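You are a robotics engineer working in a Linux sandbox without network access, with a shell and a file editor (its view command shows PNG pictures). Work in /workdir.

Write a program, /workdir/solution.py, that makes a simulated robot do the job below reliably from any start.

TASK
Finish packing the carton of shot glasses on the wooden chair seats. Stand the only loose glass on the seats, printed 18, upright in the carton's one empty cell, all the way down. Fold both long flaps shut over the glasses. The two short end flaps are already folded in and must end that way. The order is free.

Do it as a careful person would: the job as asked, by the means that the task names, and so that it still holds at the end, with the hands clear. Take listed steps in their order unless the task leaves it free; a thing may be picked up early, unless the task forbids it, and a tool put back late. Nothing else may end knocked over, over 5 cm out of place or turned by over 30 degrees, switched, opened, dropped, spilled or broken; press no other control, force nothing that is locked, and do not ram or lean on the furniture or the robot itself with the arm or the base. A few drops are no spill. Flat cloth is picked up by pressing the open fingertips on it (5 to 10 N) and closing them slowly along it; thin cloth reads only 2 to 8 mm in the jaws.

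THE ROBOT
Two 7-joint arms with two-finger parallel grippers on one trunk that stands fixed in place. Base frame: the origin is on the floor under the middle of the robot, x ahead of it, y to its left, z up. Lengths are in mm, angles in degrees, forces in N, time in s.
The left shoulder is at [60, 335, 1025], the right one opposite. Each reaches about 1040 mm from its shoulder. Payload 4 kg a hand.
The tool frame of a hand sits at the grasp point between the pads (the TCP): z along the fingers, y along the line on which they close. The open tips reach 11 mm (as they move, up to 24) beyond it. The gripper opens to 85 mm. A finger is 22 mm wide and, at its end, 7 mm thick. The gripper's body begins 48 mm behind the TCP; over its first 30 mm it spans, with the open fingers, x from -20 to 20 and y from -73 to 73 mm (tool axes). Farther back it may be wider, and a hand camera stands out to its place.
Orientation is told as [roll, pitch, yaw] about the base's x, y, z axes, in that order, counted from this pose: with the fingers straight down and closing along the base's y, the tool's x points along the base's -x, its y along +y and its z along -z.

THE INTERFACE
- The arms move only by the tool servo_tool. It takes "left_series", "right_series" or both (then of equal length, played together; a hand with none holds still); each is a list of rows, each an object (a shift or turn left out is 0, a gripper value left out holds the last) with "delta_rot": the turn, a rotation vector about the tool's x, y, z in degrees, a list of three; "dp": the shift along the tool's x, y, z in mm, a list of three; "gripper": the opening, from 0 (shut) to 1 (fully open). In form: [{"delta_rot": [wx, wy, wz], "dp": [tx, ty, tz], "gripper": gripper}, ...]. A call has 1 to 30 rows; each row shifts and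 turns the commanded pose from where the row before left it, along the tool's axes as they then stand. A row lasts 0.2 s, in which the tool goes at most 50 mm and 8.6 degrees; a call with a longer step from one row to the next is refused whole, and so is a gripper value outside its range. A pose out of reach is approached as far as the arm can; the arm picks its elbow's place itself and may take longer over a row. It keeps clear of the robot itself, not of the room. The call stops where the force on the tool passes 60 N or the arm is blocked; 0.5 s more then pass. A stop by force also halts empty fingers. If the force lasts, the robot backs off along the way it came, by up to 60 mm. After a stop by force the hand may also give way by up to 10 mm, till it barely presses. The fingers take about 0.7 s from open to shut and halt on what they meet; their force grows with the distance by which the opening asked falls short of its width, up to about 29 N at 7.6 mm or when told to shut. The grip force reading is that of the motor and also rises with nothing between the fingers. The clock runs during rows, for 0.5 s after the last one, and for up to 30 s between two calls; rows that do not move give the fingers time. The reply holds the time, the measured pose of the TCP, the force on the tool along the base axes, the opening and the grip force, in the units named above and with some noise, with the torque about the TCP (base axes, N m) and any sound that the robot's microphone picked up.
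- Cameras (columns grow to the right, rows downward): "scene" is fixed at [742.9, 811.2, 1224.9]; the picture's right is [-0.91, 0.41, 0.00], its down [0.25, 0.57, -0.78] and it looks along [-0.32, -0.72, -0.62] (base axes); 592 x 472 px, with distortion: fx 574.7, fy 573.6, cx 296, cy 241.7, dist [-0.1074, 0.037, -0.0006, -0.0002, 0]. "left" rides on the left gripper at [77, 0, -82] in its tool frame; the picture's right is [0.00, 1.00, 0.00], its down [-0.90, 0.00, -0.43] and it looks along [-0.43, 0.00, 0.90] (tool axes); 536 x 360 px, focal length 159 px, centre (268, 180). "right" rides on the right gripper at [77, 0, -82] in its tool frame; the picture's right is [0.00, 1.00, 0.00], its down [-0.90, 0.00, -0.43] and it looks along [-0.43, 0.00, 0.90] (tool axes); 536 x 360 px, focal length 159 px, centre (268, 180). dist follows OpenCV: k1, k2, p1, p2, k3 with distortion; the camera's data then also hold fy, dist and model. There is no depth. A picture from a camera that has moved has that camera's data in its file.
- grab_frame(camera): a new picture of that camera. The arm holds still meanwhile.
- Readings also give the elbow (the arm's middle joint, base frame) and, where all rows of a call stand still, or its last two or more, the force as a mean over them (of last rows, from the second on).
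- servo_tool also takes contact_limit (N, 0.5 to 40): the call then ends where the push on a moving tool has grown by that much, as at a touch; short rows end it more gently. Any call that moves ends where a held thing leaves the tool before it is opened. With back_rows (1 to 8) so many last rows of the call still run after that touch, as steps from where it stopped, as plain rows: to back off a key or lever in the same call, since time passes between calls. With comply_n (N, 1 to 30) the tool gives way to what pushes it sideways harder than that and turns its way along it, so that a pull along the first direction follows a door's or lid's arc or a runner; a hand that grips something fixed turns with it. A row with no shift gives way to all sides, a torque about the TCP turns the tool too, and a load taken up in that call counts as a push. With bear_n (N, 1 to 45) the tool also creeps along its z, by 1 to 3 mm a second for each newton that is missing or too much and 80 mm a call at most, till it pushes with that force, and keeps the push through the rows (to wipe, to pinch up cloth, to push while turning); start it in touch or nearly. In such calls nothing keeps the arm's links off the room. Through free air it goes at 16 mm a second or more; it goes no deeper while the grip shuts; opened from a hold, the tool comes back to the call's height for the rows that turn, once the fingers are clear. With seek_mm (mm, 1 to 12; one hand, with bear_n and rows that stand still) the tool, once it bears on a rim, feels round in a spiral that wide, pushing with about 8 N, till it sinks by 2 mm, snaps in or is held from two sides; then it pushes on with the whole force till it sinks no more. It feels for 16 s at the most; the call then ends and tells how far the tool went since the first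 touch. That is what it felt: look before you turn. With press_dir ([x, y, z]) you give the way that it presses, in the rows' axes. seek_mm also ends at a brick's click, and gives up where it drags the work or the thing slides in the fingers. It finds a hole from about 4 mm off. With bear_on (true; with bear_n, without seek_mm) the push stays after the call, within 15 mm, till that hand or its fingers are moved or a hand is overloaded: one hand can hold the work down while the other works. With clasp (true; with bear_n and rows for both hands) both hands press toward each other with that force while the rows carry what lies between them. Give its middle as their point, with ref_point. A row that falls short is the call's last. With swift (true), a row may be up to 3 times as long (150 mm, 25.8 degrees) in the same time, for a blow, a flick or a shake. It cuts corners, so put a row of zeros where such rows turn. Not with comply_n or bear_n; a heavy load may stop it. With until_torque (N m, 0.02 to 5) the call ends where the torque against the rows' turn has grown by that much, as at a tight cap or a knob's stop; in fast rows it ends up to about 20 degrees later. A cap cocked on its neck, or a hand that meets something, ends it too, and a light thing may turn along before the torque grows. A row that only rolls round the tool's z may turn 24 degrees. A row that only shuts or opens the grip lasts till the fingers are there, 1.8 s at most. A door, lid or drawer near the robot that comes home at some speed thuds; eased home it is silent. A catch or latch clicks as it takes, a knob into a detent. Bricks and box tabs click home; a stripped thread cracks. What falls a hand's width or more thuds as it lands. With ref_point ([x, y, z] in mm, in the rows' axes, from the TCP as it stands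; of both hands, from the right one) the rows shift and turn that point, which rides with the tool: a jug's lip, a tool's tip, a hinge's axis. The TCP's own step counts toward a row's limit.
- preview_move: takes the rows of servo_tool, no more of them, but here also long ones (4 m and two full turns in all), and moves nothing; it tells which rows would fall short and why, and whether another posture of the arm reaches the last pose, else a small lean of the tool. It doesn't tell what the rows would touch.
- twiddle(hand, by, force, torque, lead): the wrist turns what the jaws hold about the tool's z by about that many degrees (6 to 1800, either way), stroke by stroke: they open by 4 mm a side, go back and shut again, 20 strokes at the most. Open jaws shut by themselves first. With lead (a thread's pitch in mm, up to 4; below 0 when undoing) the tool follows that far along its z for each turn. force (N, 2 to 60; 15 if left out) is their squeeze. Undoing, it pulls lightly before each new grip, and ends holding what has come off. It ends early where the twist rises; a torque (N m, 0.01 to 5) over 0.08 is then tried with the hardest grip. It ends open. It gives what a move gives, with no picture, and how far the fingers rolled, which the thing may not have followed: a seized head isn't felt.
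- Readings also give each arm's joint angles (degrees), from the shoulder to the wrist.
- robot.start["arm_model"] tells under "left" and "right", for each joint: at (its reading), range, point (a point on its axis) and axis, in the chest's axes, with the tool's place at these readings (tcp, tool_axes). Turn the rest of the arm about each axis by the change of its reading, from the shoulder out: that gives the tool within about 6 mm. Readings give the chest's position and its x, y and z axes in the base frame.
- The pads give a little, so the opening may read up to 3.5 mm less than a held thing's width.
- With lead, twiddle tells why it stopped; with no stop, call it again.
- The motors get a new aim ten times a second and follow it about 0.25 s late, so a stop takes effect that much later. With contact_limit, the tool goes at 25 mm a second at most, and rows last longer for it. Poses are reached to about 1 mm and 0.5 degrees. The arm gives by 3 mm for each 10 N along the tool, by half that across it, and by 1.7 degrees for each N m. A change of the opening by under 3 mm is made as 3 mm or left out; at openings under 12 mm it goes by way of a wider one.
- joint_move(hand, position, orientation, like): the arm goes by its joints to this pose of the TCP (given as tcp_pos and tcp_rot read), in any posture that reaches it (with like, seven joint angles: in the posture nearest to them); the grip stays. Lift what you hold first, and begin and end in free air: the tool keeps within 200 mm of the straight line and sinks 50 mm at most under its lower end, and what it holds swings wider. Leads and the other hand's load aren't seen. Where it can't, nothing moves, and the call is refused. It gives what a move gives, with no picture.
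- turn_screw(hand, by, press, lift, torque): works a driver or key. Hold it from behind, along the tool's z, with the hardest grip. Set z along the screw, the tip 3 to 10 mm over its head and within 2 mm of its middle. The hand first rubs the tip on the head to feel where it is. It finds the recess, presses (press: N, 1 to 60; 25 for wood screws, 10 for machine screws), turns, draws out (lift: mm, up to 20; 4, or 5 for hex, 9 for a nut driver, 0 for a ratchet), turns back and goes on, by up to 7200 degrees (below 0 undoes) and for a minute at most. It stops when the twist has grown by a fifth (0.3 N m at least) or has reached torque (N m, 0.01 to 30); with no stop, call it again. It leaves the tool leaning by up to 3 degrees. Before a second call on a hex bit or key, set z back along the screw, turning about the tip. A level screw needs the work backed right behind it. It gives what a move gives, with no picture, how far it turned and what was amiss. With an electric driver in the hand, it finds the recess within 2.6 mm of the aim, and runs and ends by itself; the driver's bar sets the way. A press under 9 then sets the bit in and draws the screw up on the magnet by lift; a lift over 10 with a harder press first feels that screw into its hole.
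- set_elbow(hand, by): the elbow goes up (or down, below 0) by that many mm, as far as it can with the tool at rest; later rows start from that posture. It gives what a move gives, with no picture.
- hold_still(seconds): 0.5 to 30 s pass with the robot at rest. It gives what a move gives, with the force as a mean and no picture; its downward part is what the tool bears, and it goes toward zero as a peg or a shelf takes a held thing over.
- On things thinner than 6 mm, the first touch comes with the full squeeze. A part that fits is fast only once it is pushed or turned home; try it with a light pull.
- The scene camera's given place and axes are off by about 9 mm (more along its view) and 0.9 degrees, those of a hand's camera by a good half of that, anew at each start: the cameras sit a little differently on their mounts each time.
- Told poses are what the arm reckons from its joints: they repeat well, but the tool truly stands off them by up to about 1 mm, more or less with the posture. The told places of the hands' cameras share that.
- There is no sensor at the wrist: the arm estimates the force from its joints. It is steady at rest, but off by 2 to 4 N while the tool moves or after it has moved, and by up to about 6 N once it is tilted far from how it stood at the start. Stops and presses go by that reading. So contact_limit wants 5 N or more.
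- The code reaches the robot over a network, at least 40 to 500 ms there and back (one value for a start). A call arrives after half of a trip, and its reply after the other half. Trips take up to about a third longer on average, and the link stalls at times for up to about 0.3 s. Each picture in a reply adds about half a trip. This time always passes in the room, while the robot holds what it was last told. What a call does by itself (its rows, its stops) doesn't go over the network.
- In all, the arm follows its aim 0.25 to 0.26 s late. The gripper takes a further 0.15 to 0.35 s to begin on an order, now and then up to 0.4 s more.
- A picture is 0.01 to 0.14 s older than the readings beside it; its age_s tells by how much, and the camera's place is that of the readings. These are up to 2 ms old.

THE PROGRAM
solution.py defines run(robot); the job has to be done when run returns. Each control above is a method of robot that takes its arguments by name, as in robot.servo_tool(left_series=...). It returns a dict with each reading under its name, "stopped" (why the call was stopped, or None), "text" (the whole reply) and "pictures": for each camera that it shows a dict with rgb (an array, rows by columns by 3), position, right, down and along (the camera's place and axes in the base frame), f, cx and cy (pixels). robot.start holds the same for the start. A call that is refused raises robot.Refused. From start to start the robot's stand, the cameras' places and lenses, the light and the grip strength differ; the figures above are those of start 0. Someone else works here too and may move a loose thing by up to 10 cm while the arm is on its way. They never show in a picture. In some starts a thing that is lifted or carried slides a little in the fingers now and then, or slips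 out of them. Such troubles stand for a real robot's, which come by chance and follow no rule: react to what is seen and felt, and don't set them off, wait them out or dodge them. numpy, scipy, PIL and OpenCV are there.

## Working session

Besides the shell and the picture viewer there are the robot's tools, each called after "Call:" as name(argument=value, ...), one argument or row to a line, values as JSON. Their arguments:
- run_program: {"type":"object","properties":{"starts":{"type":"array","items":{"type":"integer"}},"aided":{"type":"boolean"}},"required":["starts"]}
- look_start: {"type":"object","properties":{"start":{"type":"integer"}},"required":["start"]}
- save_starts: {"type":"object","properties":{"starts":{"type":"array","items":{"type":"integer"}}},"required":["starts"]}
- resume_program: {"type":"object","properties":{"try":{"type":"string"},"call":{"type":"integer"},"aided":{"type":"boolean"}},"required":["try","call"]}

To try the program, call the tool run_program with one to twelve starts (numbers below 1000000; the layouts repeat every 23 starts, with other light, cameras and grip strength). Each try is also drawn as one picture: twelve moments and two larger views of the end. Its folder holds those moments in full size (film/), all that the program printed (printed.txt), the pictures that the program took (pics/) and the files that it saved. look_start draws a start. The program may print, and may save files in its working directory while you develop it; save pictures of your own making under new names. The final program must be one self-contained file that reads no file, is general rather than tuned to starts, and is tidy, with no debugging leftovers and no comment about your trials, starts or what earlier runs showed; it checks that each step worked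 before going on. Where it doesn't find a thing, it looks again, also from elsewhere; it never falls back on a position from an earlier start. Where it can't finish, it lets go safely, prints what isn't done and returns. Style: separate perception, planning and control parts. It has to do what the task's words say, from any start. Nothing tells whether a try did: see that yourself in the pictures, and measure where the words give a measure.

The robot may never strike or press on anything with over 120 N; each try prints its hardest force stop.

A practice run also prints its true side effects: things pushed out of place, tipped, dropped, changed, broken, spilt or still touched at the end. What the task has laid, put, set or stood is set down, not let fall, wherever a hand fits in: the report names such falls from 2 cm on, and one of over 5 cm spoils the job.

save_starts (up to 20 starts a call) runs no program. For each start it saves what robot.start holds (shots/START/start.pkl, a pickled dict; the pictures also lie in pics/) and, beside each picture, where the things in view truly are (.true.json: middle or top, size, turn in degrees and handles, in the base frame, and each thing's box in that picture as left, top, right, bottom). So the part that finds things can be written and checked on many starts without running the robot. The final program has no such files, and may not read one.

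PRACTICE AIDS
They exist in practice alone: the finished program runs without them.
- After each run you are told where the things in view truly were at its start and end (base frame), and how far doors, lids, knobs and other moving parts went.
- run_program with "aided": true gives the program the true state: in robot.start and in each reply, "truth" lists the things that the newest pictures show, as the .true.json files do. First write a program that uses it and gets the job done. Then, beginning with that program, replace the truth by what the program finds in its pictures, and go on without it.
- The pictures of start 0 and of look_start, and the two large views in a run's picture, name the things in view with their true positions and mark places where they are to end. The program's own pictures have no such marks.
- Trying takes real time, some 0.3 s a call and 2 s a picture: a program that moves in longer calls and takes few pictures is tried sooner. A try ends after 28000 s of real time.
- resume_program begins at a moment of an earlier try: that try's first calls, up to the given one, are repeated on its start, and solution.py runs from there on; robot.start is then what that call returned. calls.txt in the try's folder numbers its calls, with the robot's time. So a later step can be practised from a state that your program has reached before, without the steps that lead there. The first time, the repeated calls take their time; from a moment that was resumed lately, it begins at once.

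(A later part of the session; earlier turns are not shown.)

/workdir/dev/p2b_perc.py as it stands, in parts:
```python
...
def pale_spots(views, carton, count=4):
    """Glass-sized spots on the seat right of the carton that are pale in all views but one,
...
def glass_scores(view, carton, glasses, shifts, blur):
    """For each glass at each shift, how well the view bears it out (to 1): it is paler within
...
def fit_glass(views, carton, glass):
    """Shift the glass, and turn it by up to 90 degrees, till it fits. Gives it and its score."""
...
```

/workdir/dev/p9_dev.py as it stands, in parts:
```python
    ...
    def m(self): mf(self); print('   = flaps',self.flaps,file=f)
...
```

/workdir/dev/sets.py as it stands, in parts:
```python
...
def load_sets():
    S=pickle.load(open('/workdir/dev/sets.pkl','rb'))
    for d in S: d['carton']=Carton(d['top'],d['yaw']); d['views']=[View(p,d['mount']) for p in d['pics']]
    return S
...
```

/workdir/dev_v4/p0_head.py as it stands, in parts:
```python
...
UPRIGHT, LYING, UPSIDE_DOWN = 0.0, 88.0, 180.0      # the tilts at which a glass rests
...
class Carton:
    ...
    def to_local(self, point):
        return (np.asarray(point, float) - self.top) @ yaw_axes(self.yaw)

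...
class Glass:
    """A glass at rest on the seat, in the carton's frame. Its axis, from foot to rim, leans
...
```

```bash
cd /workdir && cat dev/p5_job.py
```

```text
# ======================================================================================
# The job
# ======================================================================================

class Packing:
    def __init__(self, robot):
        self.robot = robot
        self.right, self.left = Hand(robot, "right"), Hand(robot, "left")
        self.mount = np.zeros(6)
        self.carton = self.flaps = self.cell = None
        self.to_do = ["the glass is not in its cell", "the long flaps are not both shut"]

    def look(self):
        return View(self.right.picture(), self.mount)

    def look_from(self, pose):
        self.right.move(pose, within=15.0)
        return self.look()

    # ---- The carton

    def spot_carton(self):
        """Find the carton roughly, from where the hands are or else from elsewhere."""
        found = [search_carton(View(self.robot.start["pictures"][name])) for name in ("right", "left")]
        lookouts = carton_lookouts()
        while max(score for _, score in found) < 0.55:
            if not lookouts:
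                raise JobError("the open carton was not found")
            found.append(search_carton(self.look_from(lookouts.pop(0))))
        self.carton = max(found, key=lambda match: match[1])[0]

    def survey(self):
        """Measure the carton, its flaps, its empty cell and the camera's mount."""
        self.left.move(rest_pose(self.carton, +1), within=15.0)
        for _ in range(3):
            views = [self.look_from(survey_poses(self.carton)[0])]
            carton, score = search_carton(views[0])
            if score < 0.5:
                continue
            views += [self.look_from(pose) for pose in survey_poses(carton)[1:]]
            self.carton, mount, share = fit_carton(views, carton, calibrate=True)
            views = [View(view.picture, mount) for view in views]
            self.cell = find_empty_cell(views[:3], self.carton)
            if share > 0.55 and self.cell is not None:
                self.mount = mount
                self.flaps = find_flaps(views, self.carton)
                return
        raise JobError("the carton's empty cell could not be made out")

    def track_carton(self, view):
        """Bring the carton's place up to date. False if the view doesn't show it well."""
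        guess, score = match_carton(view, self.carton.top, 120, [self.carton.top[2]],
                                    self.carton.yaw + np.arange(-24, 25, 3))
        if score < 0.35:
            return False
        carton, _, share = fit_carton([view], guess)
        if share < 0.35:
            return False
        if apart(carton.top, self.carton.top) > 2.5 or abs(carton.yaw - self.carton.yaw) > 1.5:
            self.carton = carton
        return True

    # ---- The glass

    @property
    def holding(self):
        squeezes = self.right.reading["right_gripper_force"] > 5
        return squeezes and 2 * FOOT_RADIUS < self.right.opening < GLASS_HEIGHT + 3

    @property
    def grasp_z(self):
        return self.carton.seat_z + GLASS_HEIGHT + RIM_UNDER_TCP

    @property
    def is_over_carton(self):
        return self.carton.to_local(self.right.position)[1] > -HALF_WIDTH - HAND_HALF_WIDTH

    def over_seat(self, point, z):
        return at_height(point, z), tool_axes(yaw=self.carton.yaw)

    def leave_seat(self, z, speed=180.0):
        """From low over the seat, go to the lane and up it to that height."""
        hand, spot = self.right, lane(self.carton, self.flaps)
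        low = max(hand.position[2], self.grasp_z + (20 if self.holding else 30))
        hand.move((at_height(hand.aim[0], low), hand.aim[1]), self.over_seat(spot, low),
                  self.over_seat(spot, z), speed=speed, within=6.0)

    def glass_in(self, view, around, half):
        """The glass, if the view shows it standing within `half` of that point."""
        rim = find_loose_glass(view, self.carton, around, half)
        return None if rim is None else Glass(*self.carton.to_local(rim)[:2])

    def glass_nearby(self):
        return self.glass_in(self.look(), self.right.position, 150)

    def seek_glass(self):
        """Look for the loose glass from high up and come down the lane. If it wasn't seen
        standing, look closely from all sides."""
        hand, spot = self.right, lane(self.carton, self.flaps)
        high = self.carton.top[2] + 150
        if hand.position[2] < high - 40:
            self.leave_seat(high)
        views, glass = [], None
        for pose in glass_lookouts(self.carton):
            views.append(self.look_from(pose))
            if glass := self.glass_in(views[-1], spot, 380):
                break
        hand.move(self.over_seat(spot, high), self.over_seat(spot, self.grasp_z + HOVER),
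                  opening=FULL_OPENING)
        if glass:
            return glass
        views.pop()         # from over the carton, the flap hides too much of the seat
        for pose in close_lookouts(self.carton, self.flaps):
            self.swing_to(pose)
            views.append(self.look())
            glass = glass or self.glass_in(views[-1], spot, 200)
        return glass or find_fallen_glass(views, self.carton)

    def grasp(self, glass):
        """Close in on the glass, looking at every step, and take it by its rim. False if it
        was lost from sight or missed."""
        hand = self.right
        hand.move(grasp_pose(self.carton, glass, HOVER), speed=120.0, opening=FULL_OPENING)
        for _ in range(8):
            glass = self.glass_nearby()
            if glass is None or not is_handy(self.flaps, glass):
                break
            pose = grasp_pose(self.carton, glass)
            off = apart(pose[0], hand.position)
            if off < 2.5 and hand.position[2] < pose[0][2] + 2:
                hand.set_opening(HOLD)
                if self.holding:
                    return True
                hand.set_opening(FULL_OPENING)
                break
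            if off < 8:
                hand.feel_down(pose, pose[0][2])
            else:
                hand.move_to_height(self.grasp_z + HOVER)
                hand.move(grasp_pose(self.carton, glass, HOVER), speed=120.0)
        hand.move_to_height(self.grasp_z + HOVER)
        return False

    def over_cell(self, z, offset=(0.0, 0.0, 0.0)):
        centre = self.carton.to_base([*self.cell, 0]) - offset
        return at_height(centre, z), tool_axes(yaw=self.carton.yaw + DIAGONAL)

    def carry(self):
        """Take the held glass over the flap to just above its cell."""
        high = carry_height(self.carton, self.flaps)
        self.leave_seat(high, speed=100.0)
        self.right.move(self.over_cell(high), speed=130.0)
        if not self.track_carton(self.look()):
            raise JobError("the carton no longer shows where it was")
        self.right.move(self.over_cell(high), self.over_cell(self.entry_z), speed=100.0)

    @property
    def entry_z(self):
        return self.carton.top[2] + 12 + GLASS_HEIGHT + RIM_UNDER_TCP

    def held_offset(self):
        """Where the held glass's top is, from the TCP; as grasped if it doesn't show."""
        hand = self.right
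        expected = hand.position - (RIM_UNDER_TCP - RIM_LINE_Z) * UP
        rim = find_held_rim(self.look(), expected, hand.axes)
        return (expected if rim is None else rim) - RIM_LINE_Z * UP - hand.position

    def insert(self, may_regrasp):
        """Lower the glass into its cell till the fingertips meet the divider, and let go.
        False if it is still held, because it sits badly in the fingers or meets something."""
        hand = self.right
        bottom_z = self.carton.top[2] + DIVIDER_Z + HOLD_REACH
        for trusted in (2.5, 8.0):
            offset = self.held_offset()
            settle = bottom_z + offset[2] - (self.carton.top[2] + PACKED_RIM_Z)
            if may_regrasp and settle > MAX_SETTLE:
                return False
            offset[:2] *= min(1.0, trusted / max(np.hypot(*offset[:2]), 1e-6))
            hand.move(self.over_cell(self.entry_z - 5, offset), speed=40.0, within=1.5)
            hand.feel_down(self.over_cell(bottom_z - 4, offset), bottom_z + 2.5)
            if not self.holding:
                raise Stopped("the glass left the fingers")
            if hand.position[2] < bottom_z + 8:
                hand.set_opening(LET_GO)
                return True
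            hand.move_to_height(self.entry_z, speed=40.0)
        return False

    def set_down(self):
        """Stand the held glass on the clear spot of the seat, and let go."""
        hand, spot = self.right, self.carton.to_base(clear_spot(self.flaps).middle)
        if self.is_over_carton:
            high = carry_height(self.carton, self.flaps)
            hand.move_to_height(high, speed=100.0)
            hand.move(self.over_seat(lane(self.carton, self.flaps), high), speed=130.0)
        axes, low = hand.aim[1], self.grasp_z + 20
        hand.move((at_height(hand.aim[0], max(low, hand.position[2])), axes),
                  (at_height(spot, low), axes), speed=100.0)
        hand.feel_down((at_height(spot, self.grasp_z - 40), axes), self.grasp_z - 38, speed=12.0)
        hand.set_opening(FULL_OPENING)
        hand.move_to_height(self.grasp_z + HOVER, speed=60.0)

    def is_seated(self):
        """Feel with the fingertips that a rim is in the cell, as low as the others."""
        hand = self.right
        rim_z = self.carton.top[2] + PACKED_RIM_Z
        touch_z = rim_z + tip_reach(OVER_RIM)
        above = max(hand.position[2], touch_z + 25)
        hand.move_to_height(above, speed=40.0)
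        hand.move(self.over_cell(above), opening=OVER_RIM)
        hand.set_opening(OVER_RIM)
        hand.feel_down(self.over_cell(touch_z - 5), touch_z + 3, speed=12.0)
        felt = hand.tip_z - rim_z
        hand.move_to_height(max(above, self.entry_z + 40))
        return abs(felt) < 3.0

    def bring_to_cell(self, may_regrasp):
        """Put the held glass into its cell. False if it had to be set down, or slipped out."""
        hand = self.right
        try:
            if hand.lean < 1.5:
                self.carry()
                if self.insert(may_regrasp):
                    return True
            self.set_down()
            return False
        except Stopped as stop:
            if self.holding:
                raise
            print(f"The glass slipped out ({stop}).")
        hand.set_opening(LET_GO)
        hand.move_to_height(max(hand.position[2], self.grasp_z + HOVER))
        self.robot.hold_still(seconds=1.5)
        return apart(hand.position, self.over_cell(0)[0]) < 30 and self.is_seated()

    def pack_glass(self):
        glass, grasps, misses = None, 0, 0
        for _ in range(16):
            glass = glass or self.seek_glass() or self.seek_glass()
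            if glass is None:
                raise JobError("the glass was not found on the seats")
            if not is_handy(self.flaps, glass):
                plans = regrasp_plans(self.carton, self.flaps, glass)
                misses = 0 if self.regrasp(plans[4 * misses:]) else misses + 1
            elif self.grasp(glass):
                grasps += 1
                if self.bring_to_cell(may_regrasp=grasps < 4):
                    break
            glass = self.glass_nearby() if self.right.position[2] < self.carton.top[2] + 110 else None
        else:
            raise JobError("the glass could not be brought to its cell")
        if not self.is_seated():
            raise JobError("the glass does not stand at the bottom of its cell")

    # ---- A glass that has fallen, or stands by the flap

    @property
    def turning_pose(self):
        return Grip(clear_spot(self.flaps).middle).pose(self.carton, raised=1.0)

    def swing_to(self, pose):
        return self.right.swing_to(pose, self.turning_pose[0])

    def lower_to(self, grip, beyond=0.0):
        """Swing to above the grip and go down to it, or `beyond` it till a touch. False if
        the arm finds no way there."""
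        position, axes = grip.pose(self.carton)
        if not self.swing_to(grip.pose(self.carton, raised=1.0)):
            return False
        self.right.feel_down((position - beyond * UP, axes), position[2] + 2, speed=15.0)
        return True

    def regrasp(self, plans):
        """Move the glass by the first plan that is in reach, and end over the clear spot.
        False if the fingers missed it, lost it or had to put it back."""
        hand, carton = self.right, self.carton
        for take, put in plans[:40]:
            poses = [grip.pose(carton, raised) for grip in (take, put) for raised in (0.0, 1.0)]
            if all(hand.arm.posture(pose) is not None for pose in poses):
                break
        else:
            raise JobError("the glass lies where the hand has no room")
        hand.set_opening(FULL_OPENING)
        if self.lower_to(take):
            hand.set_opening(HOLD)
        moved = False
        try:
            if self.holding:
                hand.move(take.pose(carton, raised=1.0), speed=100.0)
                moved = self.lower_to(put, beyond=12.0)
                if not moved and not self.lower_to(take, beyond=12.0):
                    raise Stopped("the arm finds no way to put the glass down")
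        except Stopped as stop:
            if self.holding:
                raise
            print(f"The glass slipped out ({stop}).")
        hand.set_opening(FULL_OPENING)
        rise = max(0.0, self.turning_pose[0][2] - hand.position[2]) / RAISED[2]
        hand.move((hand.aim[0] + rise * yaw_axes(carton.yaw) @ RAISED, hand.aim[1]), speed=100.0)
        if not self.swing_to(self.turning_pose):
            raise Stopped("the arm finds no way back")
        return moved

    # ---- The flaps

    def measure_flaps(self):
        views = [self.look_from(pose) for pose in survey_poses(self.carton)[1::-1]]
        self.track_carton(views[-1])
        self.flaps = {side: fit_flap(views, self.carton, side, flap.width)[0]
                      for side, flap in self.flaps.items()}

    def fold(self, hand, flap):
        """Push the flap shut and press it home. True if it was felt lying flat."""
        over, *arc = fold_path(self.carton, flap)
        hand.move(over, opening=0.0)
        hand.move(*arc, speed=60.0)
        shut_z = self.carton.top[2] + HINGE_Z + 1
        touch_z = shut_z + tip_reach(0)
        hand.feel_down((at_height(arc[-1][0], touch_z - 4), arc[-1][1]), touch_z + 2.5, speed=10.0)
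        felt = hand.tip_z - shut_z
        hand.move_to_height(over[0][2])
        return felt < 3.0

    def shut_flaps(self):
        self.measure_flaps()
        still_open = [-1, +1]
        for _ in range(3):
            flat = {}
            for side in still_open:
                if side > 0:
                    self.right.move(rest_pose(self.carton, -1), within=15.0)
                flat[side] = self.fold(self.left if side > 0 else self.right, self.flaps[side])
                if side > 0:
                    self.left.move(rest_pose(self.carton, +1), opening=FULL_OPENING, within=15.0)
            self.right.move_to_height(max(self.right.position[2], self.carton.top[2] + 140),
                                      opening=FULL_OPENING)
            self.measure_flaps()
            still_open = [side for side, flap in self.flaps.items()
                          if flap.angle > 20 or not flat.get(side, True)]
            if not still_open:
                return
        raise JobError("a long flap does not stay shut")

    # ---- The whole

    def do(self):
        self.spot_carton()
        self.survey()
        self.pack_glass()
        self.to_do.pop(0)
        self.shut_flaps()
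        self.to_do.pop(0)

    def withdraw(self):
        """Set down what is held and take both hands clear."""
        if self.flaps is None:
            return
        if self.holding:
            self.set_down()
        for side, hand in ((-1, self.right), (+1, self.left)):
            rest = rest_pose(self.carton, side)
            if side < 0 and not self.is_over_carton:
                self.leave_seat(rest[0][2])
            hand.move((at_height(hand.aim[0], rest[0][2]), hand.aim[1]), rest, within=15.0)


def run(robot):
    job = Packing(robot)
    for step in (job.do, job.withdraw):
        try:
            step()
        except (JobError, robot.Refused) as error:
            print(f"Stopped: {error}.")
    print("Not done: " + "; ".join(job.to_do) + "." if job.to_do
          else "Done: the glass stands in its cell and both long flaps are shut.")
```

```bash
cd /workdir && cat dev/t_det.py; echo ------; cat dev/sets.py; echo ------; cat dev/v1.py; nproc
```

```text
exec(open('/workdir/dev/lay2.py').read())
from multiprocessing import Pool
cv2.setNumThreads(1)
np.set_printoptions(precision=2,suppress=True,linewidth=200)
if len(sys.argv)>1 and sys.argv[1].endswith('.py'): exec(open(sys.argv[1]).read())
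S=load_lay2()
for d in load_sets():
    d['p']=d['carton'].to_local(d['truth']['centre']); d['heading']={'023_start10':-175,'023_start11':173,'023_start12':-158,'023_start3':55,'023_start9':28}.get(d['name'],0); S.append(d)
for d in lay_cases():
    d['views']=d['fv'][:3]+[None]+d['cv']; d['p']=d['true']; d['truth']={'tilt':88}; d['heading']=d.get('heading',np.nan); S.append(d)
def one(i):
    d=S[i]; c=d['carton']; vs=d['views'][:3]+d['views'][4:]; p=d['p']; T=d['truth']['tilt']
    spots=pale_spots(vs,c); out=f"{i:2d} {d['name']:14s} t{T:3d} h{d['heading']:4.0f} spots {str([round(apart(s,p)) for s in spots]):20s}"
    fits=[fit_glass(vs,c,Glass(x,y,t,h)) for x,y in spots for t,h in((LYING,0.),(LYING,180.),(UPSIDE_DOWN,0.),(UPRIGHT,0.))]
    def ok(g):
        dh=abs((g.heading-d['heading']+180)%360-180)
        return apart((g.x,g.y),p)<7 and abs(g.tilt-T)<10 and (T>170 or not dh>25)
    fits.sort(key=lambda f:-f[1])
    fmt=lambda f:f"{f[1]:.2f} t{f[0].tilt:3.0f} h{(f[0].heading+180)%360-180:4.0f} e{apart((f[0].x,f[0].y),p):5.1f}"
    far=[f for f in fits if apart((f[0].x,f[0].y),p)>60]
    oth=[f for f in fits[1:] if apart((f[0].x,f[0].y),p)<60 and (f[0].tilt!=fits[0][0].tilt or abs((f[0].heading-fits[0][0].heading+180)%360-180)>25)]
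    return out+(' OK  ' if ok(fits[0][0]) else ' BAD ')+fmt(fits[0])+' | '+(fmt(oth[0]) if oth else '')+' | far '+(f'{far[0][1]:.2f}' if far else '')
if __name__=='__main__':
    import time; t=time.time()
    with Pool() as P:
        for l in P.map(one,[i for i,d in enumerate(S) if d['name'][:3] in('032','034') and d['p'][1]>-130],1): print(l)
    print(time.time()-t)
------
exec(open('/workdir/dev/lying.py').read())
import os
def run_sets(run):
    log=pickle.load(open(f'/workdir/runs/{run}/log.pkl','rb')); tr=open(f'/workdir/runs/{run}/trace.txt').read()
    m=[x for x in re.findall(r'fit_carton \(Carton\(top=array\((.*?)\), yaw=(.*?)\), array\((.*?)\)',tr)][1]
    c=Carton(np.array(eval(m[0])),float(m[1])); mount=np.array(eval(m[2])); out=[]; cur=[]
    for k,tag,r in log:
        if 'seek_glass<pack' not in tag: cur=[]; continue
        if k=='grab_frame':
            cur.append(r)
            if len(cur)==(9 if int(run[:3])<25 else 10):
                T=[g for q in cur for g in q.get('truth',[]) if g['name']=='glass' and c.to_local(g['centre'])[1]<-100]
                out.append(dict(name=run,pics=[q['pictures']['right'] for q in cur],mount=mount,top=c.top,yaw=c.yaw,truth=T[0] if T else None)); cur=[]
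    return out
def load_sets():
    S=pickle.load(open('/workdir/dev/sets.pkl','rb'))
    for d in S: d['carton']=Carton(d['top'],d['yaw']); d['views']=[View(p,d['mount']) for p in d['pics']]
    return S
if __name__=='__main__' and sys.argv[1:2]==['make']:
    S=[]
    for d in sorted(glob.glob('/workdir/runs/0[2-9]*_start*')):
        try: S+=run_sets(os.path.basename(d))
        except Exception as e: pass
    pickle.dump(S,open('/workdir/dev/sets.pkl','wb'))
    for i,d in enumerate(S): print(i,d['name'],d['truth'] and (np.round(Carton(d['top'],d['yaw']).to_local(d['truth']['centre'])),d['truth']['tilt'],d['truth']['size']))
------
exec(open('/workdir/dev/sets.py').read())
S=load_sets(); rows=[]
for i in map(int,sys.argv[1:]):
    d=S[i]; rows.append(np.hstack([crop(v,d['truth']['centre'],40,2) for v in d['views']]))
cv2.imwrite('/workdir/v/crops.png',np.vstack(rows)[...,::-1])
2
```

```bash
cd /workdir && cat dev/t_learn.py; echo -----; cat dev/p8_fall.py; echo ----; cat dev/p9_dev.py; ls runs | tail -30
```

```text
exec(open('/workdir/dev/feat.py').read())
from scipy.optimize import minimize
from multiprocessing import Pool
S=all_cases()
NAMES=['pale','red','blue','sideline','rim_front','rim_back','foot_front','foot_back','disc_edge','disc_line','darker','endpale','endred','violet','foot_sil']
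def prep(v,blur):
    key='_p%s'%blur
    if not hasattr(v,key):
        L=np.log(v.rgb+15); setattr(v,key,cv2.GaussianBlur(np.dstack([L[...,0],L[...,2],v.shade]),(0,0),blur/2))
    return getattr(v,key)
def feats(v,c,g,shifts,blur):
    im=prep(v,blur); cam=c.to_local(v.camera()[0]); C,cs=curves(g,cam)
    px=v.project(c.to_base(C)); out=np.gradient(px,axis=1)[...,::-1]*[1,-1]
    ctr=np.array([px.mean(axis=(0,1))]*6); 
    out*=np.sign(((px-px.mean(axis=(0,1)))*out).sum(-1,keepdims=True)); out*=2*blur/np.maximum(np.linalg.norm(out,axis=-1,keepdims=True),1e-6)
    on=v.project(c.to_base(C+shifts[:,None,None]))
    I,O,M=v.sample(im,on-out),v.sample(im,on+out),v.sample(im,on)
    sil=[3,4] if cs<0 else [2,5]
    cl=lambda a,s,lo=-1:np.clip(np.nan_to_num(a)/s,lo,1).reshape(len(shifts),-1).mean(axis=1)
    D=I-O; pale=D[...,1]-D[...,0]; line=(np.minimum(I,O)-M)[...,2]*blur
    band=lambda k:v.sample(im,v.project(c.to_base(C[3,2:6]+k*g.axis+shifts[:,None])))[...,2]
    foot=np.min([band(k) for k in(2,4.5,7)],axis=0); body=np.min([band(k) for k in(13,16,19)],axis=0); beyond=np.min([band(k) for k in(-10,-7,-4)],axis=0)
    f2r=v.sample(im,np.linspace(on[:,sil[0],2:6],on[:,sil[1],2:6],20))[...,2]
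    front,back=float(cs<0),float(cs>0)
    return np.stack([cl(pale[:,:2],.12),cl(-D[:,:2,:,0],.12),cl(D[:,:2,:,1],.12),cl(line[:,:2],.04,0),front*cl(line[:,4:],.04,0),back*cl(line[:,4:],.04,0),
      front*cl(np.minimum(body,beyond)-foot,.25,-.5),back*cl(np.minimum(body,beyond)-foot,.25,-.5),back*cl(band(-3)-band(3),.15),back*cl(line[:,2:4],.04,0),(abs(cs)<.7)*cl(f2r[-9:].min(0)-f2r[:9].min(0),.4),
      cl(pale[:,sil[1]],.12),cl(-D[:,sil][...,0],.12),np.zeros(len(shifts)),cl(pale[:,sil[0]],.12)],axis=-1)
def fit(d,g,w):
    for reach,turn,count,blur in((18.,90,13,2.),(5.,10,5,1.3),(1.6,4,5,1.)):
        G=[replace(g,heading=g.heading+b) for b in(np.linspace(-turn,turn,count) if g.tilt==LYING else [0.])]
        sh=np.array([(x,y,0) for x,y in product(np.linspace(-reach,reach,11),repeat=2)])
        F=np.array([np.mean([feats(v,d['carton'],q,sh,blur) for v in d['vs']],axis=0) for q in G]); s=F@w
        a,b=np.unravel_index(np.argmax(s),s.shape); g=replace(G[a],x=g.x+sh[b,0],y=g.y+sh[b,1])
    return g,F[a,b]
def good(d,g):
    t=d['g']; return apart((g.x,g.y),(t.x,t.y))<6 and g.tilt==t.tilt and (t.tilt>170 or abs((g.heading-t.heading+180)%360-180)<20)
def job(a):
    i,w=a; d=S[i]; spots=pale_spots(d['vs'],d['carton'],3)
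    R=[fit(d,Glass(x,y,t,h),w) for x,y in spots for t,h in((LYING,0.),(LYING,180.),(UPSIDE_DOWN,0.))]
    g=d['g']; best=None
    for blur in(1.,):
        G=[replace(g,heading=g.heading+b) for b in(np.linspace(-10,10,7) if g.tilt==LYING else [0.])]
        sh=np.array([(x,y,0) for x,y in product(np.linspace(-2.5,2.5,11),repeat=2)])
        F=np.array([np.mean([feats(v,d['carton'],q,sh,blur) for v in d['vs']],axis=0) for q in G]); s=F@w; best=F[np.unravel_index(np.argmax(s),s.shape)]
    return best,[f for g,f in R if not good(d,g)],[(g,float(f@w),good(d,g)) for g,f in R]
w=np.array([.2,.05,0,.1,.2,.05,.15,.15,.15,0,.1,.1,0,0,.15]); neg=[[] for _ in S]
for it in range(3):
    with Pool(2) as P: R=P.map(job,[(i,w) for i in range(len(S))],1)
    pos=[r[0] for r in R]
    for n,r in zip(neg,R): n+=r[1]
    print('found',sum(max(r[2],key=lambda x:x[1])[2] for r in R),'of',len(S),'margins',np.array([p@w-max(np.array(n)@w) for p,n in zip(pos,neg)]))
    def loss(w): return sum(np.log(1+np.exp(25*(np.array(n)-p)@w).sum()) for p,n in zip(pos,neg))+4*w@w+1.5*w.sum()
    w=minimize(loss,w,bounds=[(0,None)]*len(w)).x; print({k:round(float(x),2) for k,x in zip(NAMES,w)},flush=True)
for k in('wall','free','up'):
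    I=[i for i,d in enumerate(S) if d['kind']==k]
    print(k,'pos',np.mean([pos[i] for i in I],axis=0)); print(k,'neg',np.mean([max(neg[i],key=lambda f:f@w) for i in I],axis=0))
pickle.dump((pos,neg,w),open('/workdir/dev/learn.pkl','wb'))
-----


# DEV ONLY: the robot first lays the glass somewhere, then the normal program runs
_plain=run
def _plans_to(carton,flaps,glass,goal):
    out=[]
    for (yaw,tilt),pitch in product(crosswise(glass),range(-60,61,6)):
        take=Grip(glass.middle,yaw,0,pitch)
        for gy,gt in crosswise(goal):
            out.append((take,Grip(goal.middle,gy,0.,(pitch+gt-tilt+180)%360-180)))
        if glass.tilt==LYING==goal.tilt:
            out.append((Grip(glass.middle,yaw+90),Grip(goal.middle,yaw+90+goal.heading-glass.heading,0.,pitch)))
            out.append((Grip(glass.middle,yaw+90,0.,pitch),Grip(goal.middle,yaw+90+goal.heading-glass.heading)))
    cost=[strain(carton,flaps,a)+strain(carton,flaps,b) for a,b in out]
    return [out[i] for i in np.argsort(cost) if cost[i]<np.inf]
def run(robot):
    rng=np.random.default_rng(int(abs(robot.start['pictures']['right']['rgb'].astype(int).sum()))+SEED)
    job=Packing(robot); job.spot_carton(); job.survey(); h=job.right; c=job.carton
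    g=job.seek_glass(); h.move(grasp_pose(c,g,HOVER)); g=job.glass_nearby() or job.seek_glass()
    h.move(grasp_pose(c,g,HOVER),grasp_pose(c,g,20)); h.move(grasp_pose(c,g,HOVER)); g=job.glass_nearby() or job.seek_glass()
    spot=clear_spot(job.flaps); lie=lambda hd: replace(spot,tilt=LYING,heading=hd)
    kind=rng.choice(KINDS)
    goals={'wall':[lie(180.),Glass(rng.uniform(-70,-35),-110,LYING,rng.choice([0.,180.]))],
           'upside':[lie(180.),lie(0.),Glass(rng.uniform(-70,-20),rng.uniform(-280,-150),UPSIDE_DOWN)],
           'stand':[Glass(rng.uniform(-70,-30),rng.uniform(-170,-125))],
           'free':[lie(180.),Glass(rng.uniform(-75,10),rng.uniform(-330,-140),LYING,rng.uniform(-180,180))]}[kind]
    for goal in goals:
        if not job.regrasp(_plans_to(c,job.flaps,g,goal)): print('harness lost it'); break
        g=goal
    print('laid',kind,goal)
    job.leave_seat(700); h.move(rest_pose(c,-1),opening=85)
    start=dict(h.reading); start['pictures']=robot.start['pictures']; start['arm_model']=robot.start['arm_model']
    class R:
        Refused=robot.Refused
        def __getattr__(s,n): return start if n=='start' else getattr(robot,n)
    _plain(R())
KINDS=['wall','upside','upside']; SEED=1
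----


# DEV ONLY
import pickle, sys, functools
_run=run
def run(robot):
    log=[];f=open('trace.txt','w')
    class Spy:
        Refused=robot.Refused; start=robot.start
        def __getattr__(s,n):
            def call(**kw):
                try: r=getattr(robot,n)(**kw)
                except robot.Refused as e: print('REFUSED',n,e,np.round(kw.get('position',0)),np.round(kw.get('orientation',0)),np.round(kw.get('like',0)),file=f,flush=True); raise
                fr=sys._getframe(1);names=[]
                while fr and len(names)<6: names.append(fr.f_code.co_name);fr=fr.f_back
                tag='<'.join(x for x in names if x not in('_send','follow','picture','<listcomp>','do','run','look'))
                log.append((n,tag,r)); h='left' if 'left_series' in kw else 'right'
                if n=='grab_frame': print(len(log),'pic',tag,file=f)
                elif n=='preview_move': print(len(log),'preview',r['text'][:150].replace('\n',' | '),file=f)
                elif n=='joint_move': print(len(log),'JM',tag,r['time_s'],r['right_tcp_pos'],np.round(kw['position']),r['right_tcp_rot'],np.round(r['right_joint angles']),np.round(kw['like']),'o',r['right_opening'],(r['stopped'] or '')[:80],file=f)
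                else: print(len(log),tag,r['time_s'],h[0],r[h+'_tcp_pos'],r[h+'_tcp_rot'],'F',r[h+'_force'],'o',r[h+'_opening'],r[h+'_gripper_force'],(r['stopped'] or '')[:80],[k for k in r if 'sound' in k or 'short' in k or 'heard' in k],file=f)
                f.flush(); return r
            return call
    def watch(fn):
        @functools.wraps(fn)
        def w(*a,**k):
            r=fn(*a,**k)
            with np.printoptions(precision=1,suppress=True): print('   =',fn.__name__,r,file=f)
            return r
        return w
    G=globals()
    for n in('search_carton','fit_carton','find_loose_glass','find_empty_cell','find_fallen_glass','find_flaps'): G[n]=watch(G[n])
    for n in('regrasp','held_offset','is_seated','fold','track_carton'): setattr(Packing,n,watch(getattr(Packing,n)))
    mf=Packing.measure_flaps
    def m(self): mf(self); print('   = flaps',self.flaps,file=f)
    Packing.measure_flaps=m
    try: _run(Spy())
    finally: pickle.dump(log,open('log.pkl','wb'))
024_start16
024_start7
024_start8
024_start9
025_start13
025_start14
025_start15
025_start18
026_start12
026_start19
026_start4
026_start9
027_start4
028_start4
029_start12
029_start4
030_start4
031_start4
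032_start10
032_start17
032_start20
032_start21
032_start22
032_start7
033_start21
034_start17
034_start20
034_start21
034_start3
034_start6
```

```bash
cd /workdir && export OMP_NUM_THREADS=1 && python3 dev/sets.py make 2>&1 | tail -30; cat dev/feat.py; cat dev/lay2.py | head -40
```

```text
0 023_start10 (array([  -2., -250.,  -46.]), 88, [51.0, 51.0, 62.0])
1 023_start11 (array([ -20., -210.,  -45.]), 88, [51.0, 51.0, 62.0])
2 023_start12 (array([   5., -213.,  -46.]), 89, [51.0, 51.0, 62.0])
3 023_start3 (array([ -67., -279.,  -46.]), 89, [51.0, 51.0, 62.0])
4 023_start9 (array([ -52., -264.,  -44.]), 88, [51.0, 51.0, 62.0])
5 024_start10 (array([ -49., -109.,  -45.]), 88, [51.0, 51.0, 62.0])
6 024_start10 (array([ -49., -109.,  -45.]), 88, [51.0, 51.0, 62.0])
7 024_start7 (array([ -20., -239.,  -38.]), 180, [51.0, 51.0, 62.0])
8 024_start7 (array([ -41., -287.,  -38.]), 180, [51.0, 51.0, 62.0])
9 024_start7 (array([ -41., -287.,  -38.]), 180, [51.0, 51.0, 62.0])
10 032_start10 (array([ -49., -111.,  -45.]), 88, [51.0, 51.0, 62.0])
11 032_start10 (array([ -46., -283.,  -45.]), 89, [51.0, 51.0, 62.0])
12 032_start7 (array([ -61., -110.,  -45.]), 88, [51.0, 51.0, 62.0])
13 032_start7 (array([ -47., -285.,  -45.]), 89, [51.0, 51.0, 62.0])
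14 034_start17 (array([ -57., -109.,  -46.]), 88, [51.0, 51.0, 62.0])
15 034_start17 (array([ -46., -285.,  -46.]), 88, [51.0, 51.0, 62.0])
16 034_start20 (array([ -60., -224.,  -38.]), 180, [51.0, 51.0, 62.0])
17 034_start20 (array([ -43., -286.,  -45.]), 89, [51.0, 51.0, 62.0])
18 034_start20 (array([ -46., -285.,  -45.]), 89, [51.0, 51.0, 62.0])
19 034_start21 (array([ -66., -109.,  -45.]), 88, [51.0, 51.0, 62.0])
20 034_start21 (array([ -66., -109.,  -45.]), 88, [51.0, 51.0, 62.0])
21 034_start3 (array([ -47., -247.,  -38.]), 180, [51.0, 51.0, 62.0])
22 034_start3 (array([ -46., -288.,  -45.]), 89, [51.0, 51.0, 62.0])
23 034_start3 (array([ -46., -287.,  -45.]), 89, [51.0, 51.0, 62.0])
24 034_start6 (array([ -36., -109.,  -45.]), 88, [51.0, 51.0, 62.0])
25 034_start6 (array([ -46., -284.,  -45.]), 88, [51.0, 51.0, 62.0])
exec(open('/workdir/dev/lay2.py').read())
cv2.setNumThreads(1)
np.set_printoptions(precision=2,suppress=True,linewidth=220)
def all_cases():
    S=load_lay2()
    H={'023_start10':-175,'023_start11':173,'023_start12':-158,'023_start3':55,'023_start9':28,'024_start10':0,'024_start7':0}
    for d in load_sets():
        d['p']=d['carton'].to_local(d['truth']['centre']); d['heading']=H.get(d['name'],np.nan); S.append(d)
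    for d in S:
        d['vs']=d['views'][:3]+d['views'][4:]
        d['g']=Glass(d['p'][0],d['p'][1],UPSIDE_DOWN if d['truth']['tilt']>170 else LYING,float(d['heading']))
        d['kind']='up' if d['truth']['tilt']>170 else 'wall' if d['p'][1]>-135 else 'free'
    return S
def curves(glass,camera):
    axis, sight = glass.axis, glass.middle - camera
    side = np.cross(axis, sight); side /= np.linalg.norm(side)
    turn = np.linspace(0.15, np.pi - 0.15, 8)[:, None]
    far = np.cross(side, axis)   # away from the camera
    arc = np.cos(turn) * side + np.sin(turn) * far
    near = np.cos(turn) * side - np.sin(turn) * far
    foot, rim = (2 - GLASS_HEIGHT / 2) * axis, (GLASS_HEIGHT / 2 + RIM_LINE_Z) * axis
    sides = [np.linspace(foot + FOOT_RADIUS * way, rim + RIM_RADIUS * way, 8) for way in (side, -side)]
    return glass.middle+[*sides,foot+FOOT_RADIUS*arc,foot+FOOT_RADIUS*near,rim+RIM_RADIUS*arc,rim+RIM_RADIUS*near], axis@sight/np.linalg.norm(sight)
exec(open('/workdir/dev/sets.py').read())
def load_lay2():
    S=[]
    for f in sorted(glob.glob('/workdir/runs/*/lay2.pkl')):
        for i,d in enumerate(pickle.load(open(f,'rb'))):
            d['name']=f.split('/')[-2]+'_%d'%i; d['carton']=Carton(d['top'],d['yaw']); d['views']=[View(p,d['mount']) for p in d['pics']]
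            d['p']=d['carton'].to_local(d['truth']['centre']); S.append(d)
    return S
if __name__=='__main__' and sys.argv[1:2]==['show']:
    S=load_lay2(); rows=[]
    for i,d in enumerate(S): print(i,d['name'],np.round(d['p']),d['truth']['tilt'],round(d['heading']))
    for i in map(int,sys.argv[2:]):
        d=S[i]; rows.append(np.hstack([crop(v,d['truth']['centre'],40,2) for v in d['views']]))
    cv2.imwrite('/workdir/v/crops.png',np.vstack(rows)[...,::-1])
```

```bash
cd /workdir && export OMP_NUM_THREADS=1 && cat > dev/t_one.py <<'EOF'
exec(open('/workdir/dev/feat.py').read())
S=load_sets()
for i in map(int,sys.argv[1:]):
    d=S[i]; c=d['carton']; p=c.to_local(d['truth']['centre']); vs=d['views'][:3]+d['views'][4:]
    print(i,d['name'],p,d['truth'])
    sh=np.array([(x,y,0) for x,y in product(np.linspace(-3,3,7),repeat=2)])
    for h in (0,180):
        G=[Glass(p[0],p[1],LYING,h+b) for b in(-6,-3,0,3,6)]
        for blur in(2.,1.3,1.):
            sc=np.array([glass_scores(v,c,G,sh,blur) for v in vs]); m=sc.mean(0); a,b=np.unravel_index(np.argmax(m),m.shape)
            print(h,blur,round(m[a,b],2),G[a].heading,sh[b],sc[:,a,b])
    for x,y in pale_spots(vs,c)[:2]:
        for t,h in((LYING,0.),(LYING,180.),(UPSIDE_DOWN,0.)):
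            g,s=fit_glass(vs,c,Glass(x,y,t,h)); print('  ',round(x),round(y),t,h,'->',np.round([g.x,g.y,g.heading]),round(s,2))
EOF
python3 dev/t_one.py 19 14 24 12; python3 dev/v1.py 19 14 24 12
```

```text
19 034_start21 [ -66.02 -109.41  -44.8 ] {'name': 'glass', 'centre': [474.0, 11.0, 406.0], 'size': [51.0, 51.0, 62.0], 'yaw': -91.0, 'tilt': 88, 'foot_top_z': [377.0, 435.0]}
0 2.0 0.33 0 [-2. -1.  0.] [0.2  0.49 0.16 0.39 0.22 0.37 0.49 0.16 0.51]
0 1.3 0.32 0 [-1. -3.  0.] [0.19 0.42 0.14 0.37 0.23 0.38 0.42 0.19 0.53]
0 1.0 0.31 0 [-1. -2.  0.] [0.21 0.45 0.19 0.28 0.2  0.36 0.43 0.17 0.48]
180 2.0 0.31 180 [3. 3. 0.] [0.29 0.36 0.29 0.5  0.18 0.15 0.46 0.11 0.41]
180 1.3 0.29 180 [3. 2. 0.] [0.3  0.39 0.35 0.4  0.15 0.13 0.39 0.2  0.35]
180 1.0 0.28 183 [2. 1. 0.] [0.26 0.36 0.34 0.42 0.15 0.1  0.43 0.19 0.25]
   -66 -104 88.0 0.0 -> [ -52. -120.   92.] 0.25
   -66 -104 88.0 180.0 -> [ -52. -120.   92.] 0.25
   -66 -104 180.0 0.0 -> [ -56. -102.    0.] 0.26
   2 -346 88.0 0.0 -> [  16. -324.   85.] 0.19
   2 -346 88.0 180.0 -> [  16. -324.   85.] 0.19
   2 -346 180.0 0.0 -> [  16. -323.    0.] 0.21
14 034_start17 [ -56.91 -108.69  -45.9 ] {'name': 'glass', 'centre': [484.0, 10.0, 406.0], 'size': [51.0, 51.0, 62.0], 'yaw': -91.0, 'tilt': 88, 'foot_top_z': [377.0, 435.0]}
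0 2.0 0.47 -3 [-1.  0.  0.] [0.2  0.58 0.38 0.43 0.38 0.4  0.65 0.63 0.63]
0 1.3 0.47 -3 [ 0. -1.  0.] [0.21 0.54 0.35 0.39 0.38 0.43 0.66 0.59 0.65]
0 1.0 0.44 -3 [-1.  0.  0.] [0.19 0.62 0.41 0.44 0.24 0.3  0.51 0.61 0.63]
180 2.0 0.4 174 [ 3. -2.  0.] [0.26 0.53 0.28 0.46 0.39 0.26 0.57 0.38 0.47]
180 1.3 0.37 174 [ 3. -2.  0.] [0.24 0.49 0.26 0.45 0.38 0.23 0.51 0.35 0.47]
180 1.0 0.35 177 [ 3. -1.  0.] [0.2  0.39 0.31 0.41 0.35 0.16 0.49 0.38 0.47]
   -58 -106 88.0 0.0 -> [ -58. -109.   -3.] 0.44
   -58 -106 88.0 180.0 -> [ -52. -111.  173.] 0.38
   -58 -106 180.0 0.0 -> [ -48. -125.    0.] 0.19
   -2 -348 88.0 0.0 -> [   6. -329.   70.] 0.2
   -2 -348 88.0 180.0 -> [   9. -335.   80.] 0.17
   -2 -348 180.0 0.0 -> [  14. -334.    0.] 0.17
24 034_start6 [ -36.14 -108.72  -44.9 ] {'name': 'glass', 'centre': [504.0, -39.0, 406.0], 'size': [51.0, 51.0, 62.0], 'yaw': -91.0, 'tilt': 88, 'foot_top_z': [376.0, 436.0]}
0 2.0 0.58 0 [-1. -1.  0.] [0.56 0.86 0.41 0.57 0.39 0.15 0.85 0.75 0.71]
0 1.3 0.55 -3 [-1. -2.  0.] [0.46 0.87 0.37 0.56 0.38 0.15 0.76 0.66 0.77]
0 1.0 0.52 -3 [-1. -2.  0.] [0.42 0.82 0.37 0.51 0.33 0.14 0.7  0.64 0.75]
180 2.0 0.37 183 [3. 0. 0.] [0.43 0.57 0.37 0.21 0.26 0.12 0.56 0.41 0.41]
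180 1.3 0.34 183 [3. 0. 0.] [0.44 0.52 0.33 0.12 0.21 0.08 0.51 0.4  0.42]
180 1.0 0.3 183 [3. 0. 0.] [0.39 0.47 0.27 0.08 0.17 0.08 0.44 0.41 0.38]
   0 -348 88.0 0.0 -> [  14. -327.   80.] 0.2
   0 -348 88.0 180.0 -> [  14. -327.   80.] 0.2
   0 -348 180.0 0.0 -> [  14. -323.    0.] 0.22
   -38 -106 88.0 0.0 -> [ -37. -111.   -3.] 0.53
   -38 -106 88.0 180.0 -> [ -40. -124.   85.] 0.29
   -38 -106 180.0 0.0 -> [ -26. -105.    0.] 0.25
12 032_start7 [ -60.88 -110.02  -44.9 ] {'name': 'glass', 'centre': [429.0, 11.0, 406.0], 'size': [51.0, 51.0, 62.0], 'yaw': -91.0, 'tilt': 88, 'foot_top_z': [378.0, 434.0]}
0 2.0 0.4 0 [-3.  1.  0.] [0.34 0.67 0.12 0.44 0.06 0.29 0.57 0.46 0.65]
0 1.3 0.37 6 [0. 0. 0.] [0.21 0.5  0.31 0.37 0.16 0.22 0.55 0.52 0.52]
0 1.0 0.37 0 [ 0. -2.  0.] [0.26 0.42 0.35 0.38 0.29 0.3  0.51 0.38 0.48]
180 2.0 0.34 177 [ 3. -1.  0.] [0.24 0.41 0.2  0.39 0.28 0.19 0.58 0.25 0.49]
180 1.3 0.34 183 [2. 1. 0.] [0.3  0.51 0.23 0.36 0.21 0.1  0.56 0.27 0.51]
180 1.0 0.31 183 [3. 2. 0.] [0.28 0.55 0.28 0.25 0.21 0.07 0.39 0.31 0.46]
   -62 -104 88.0 0.0 -> [ -61. -112.    1.] 0.37
   -62 -104 88.0 180.0 -> [ -57. -123.  154.] 0.27
   -62 -104 180.0 0.0 -> [ -49. -104.    0.] 0.27
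   2 -346 88.0 0.0 -> [   9. -326.   81.] 0.2
   2 -346 88.0 180.0 -> [   9. -326.   81.] 0.2
   2 -346 180.0 0.0 -> [  16. -323.    0.] 0.23
```

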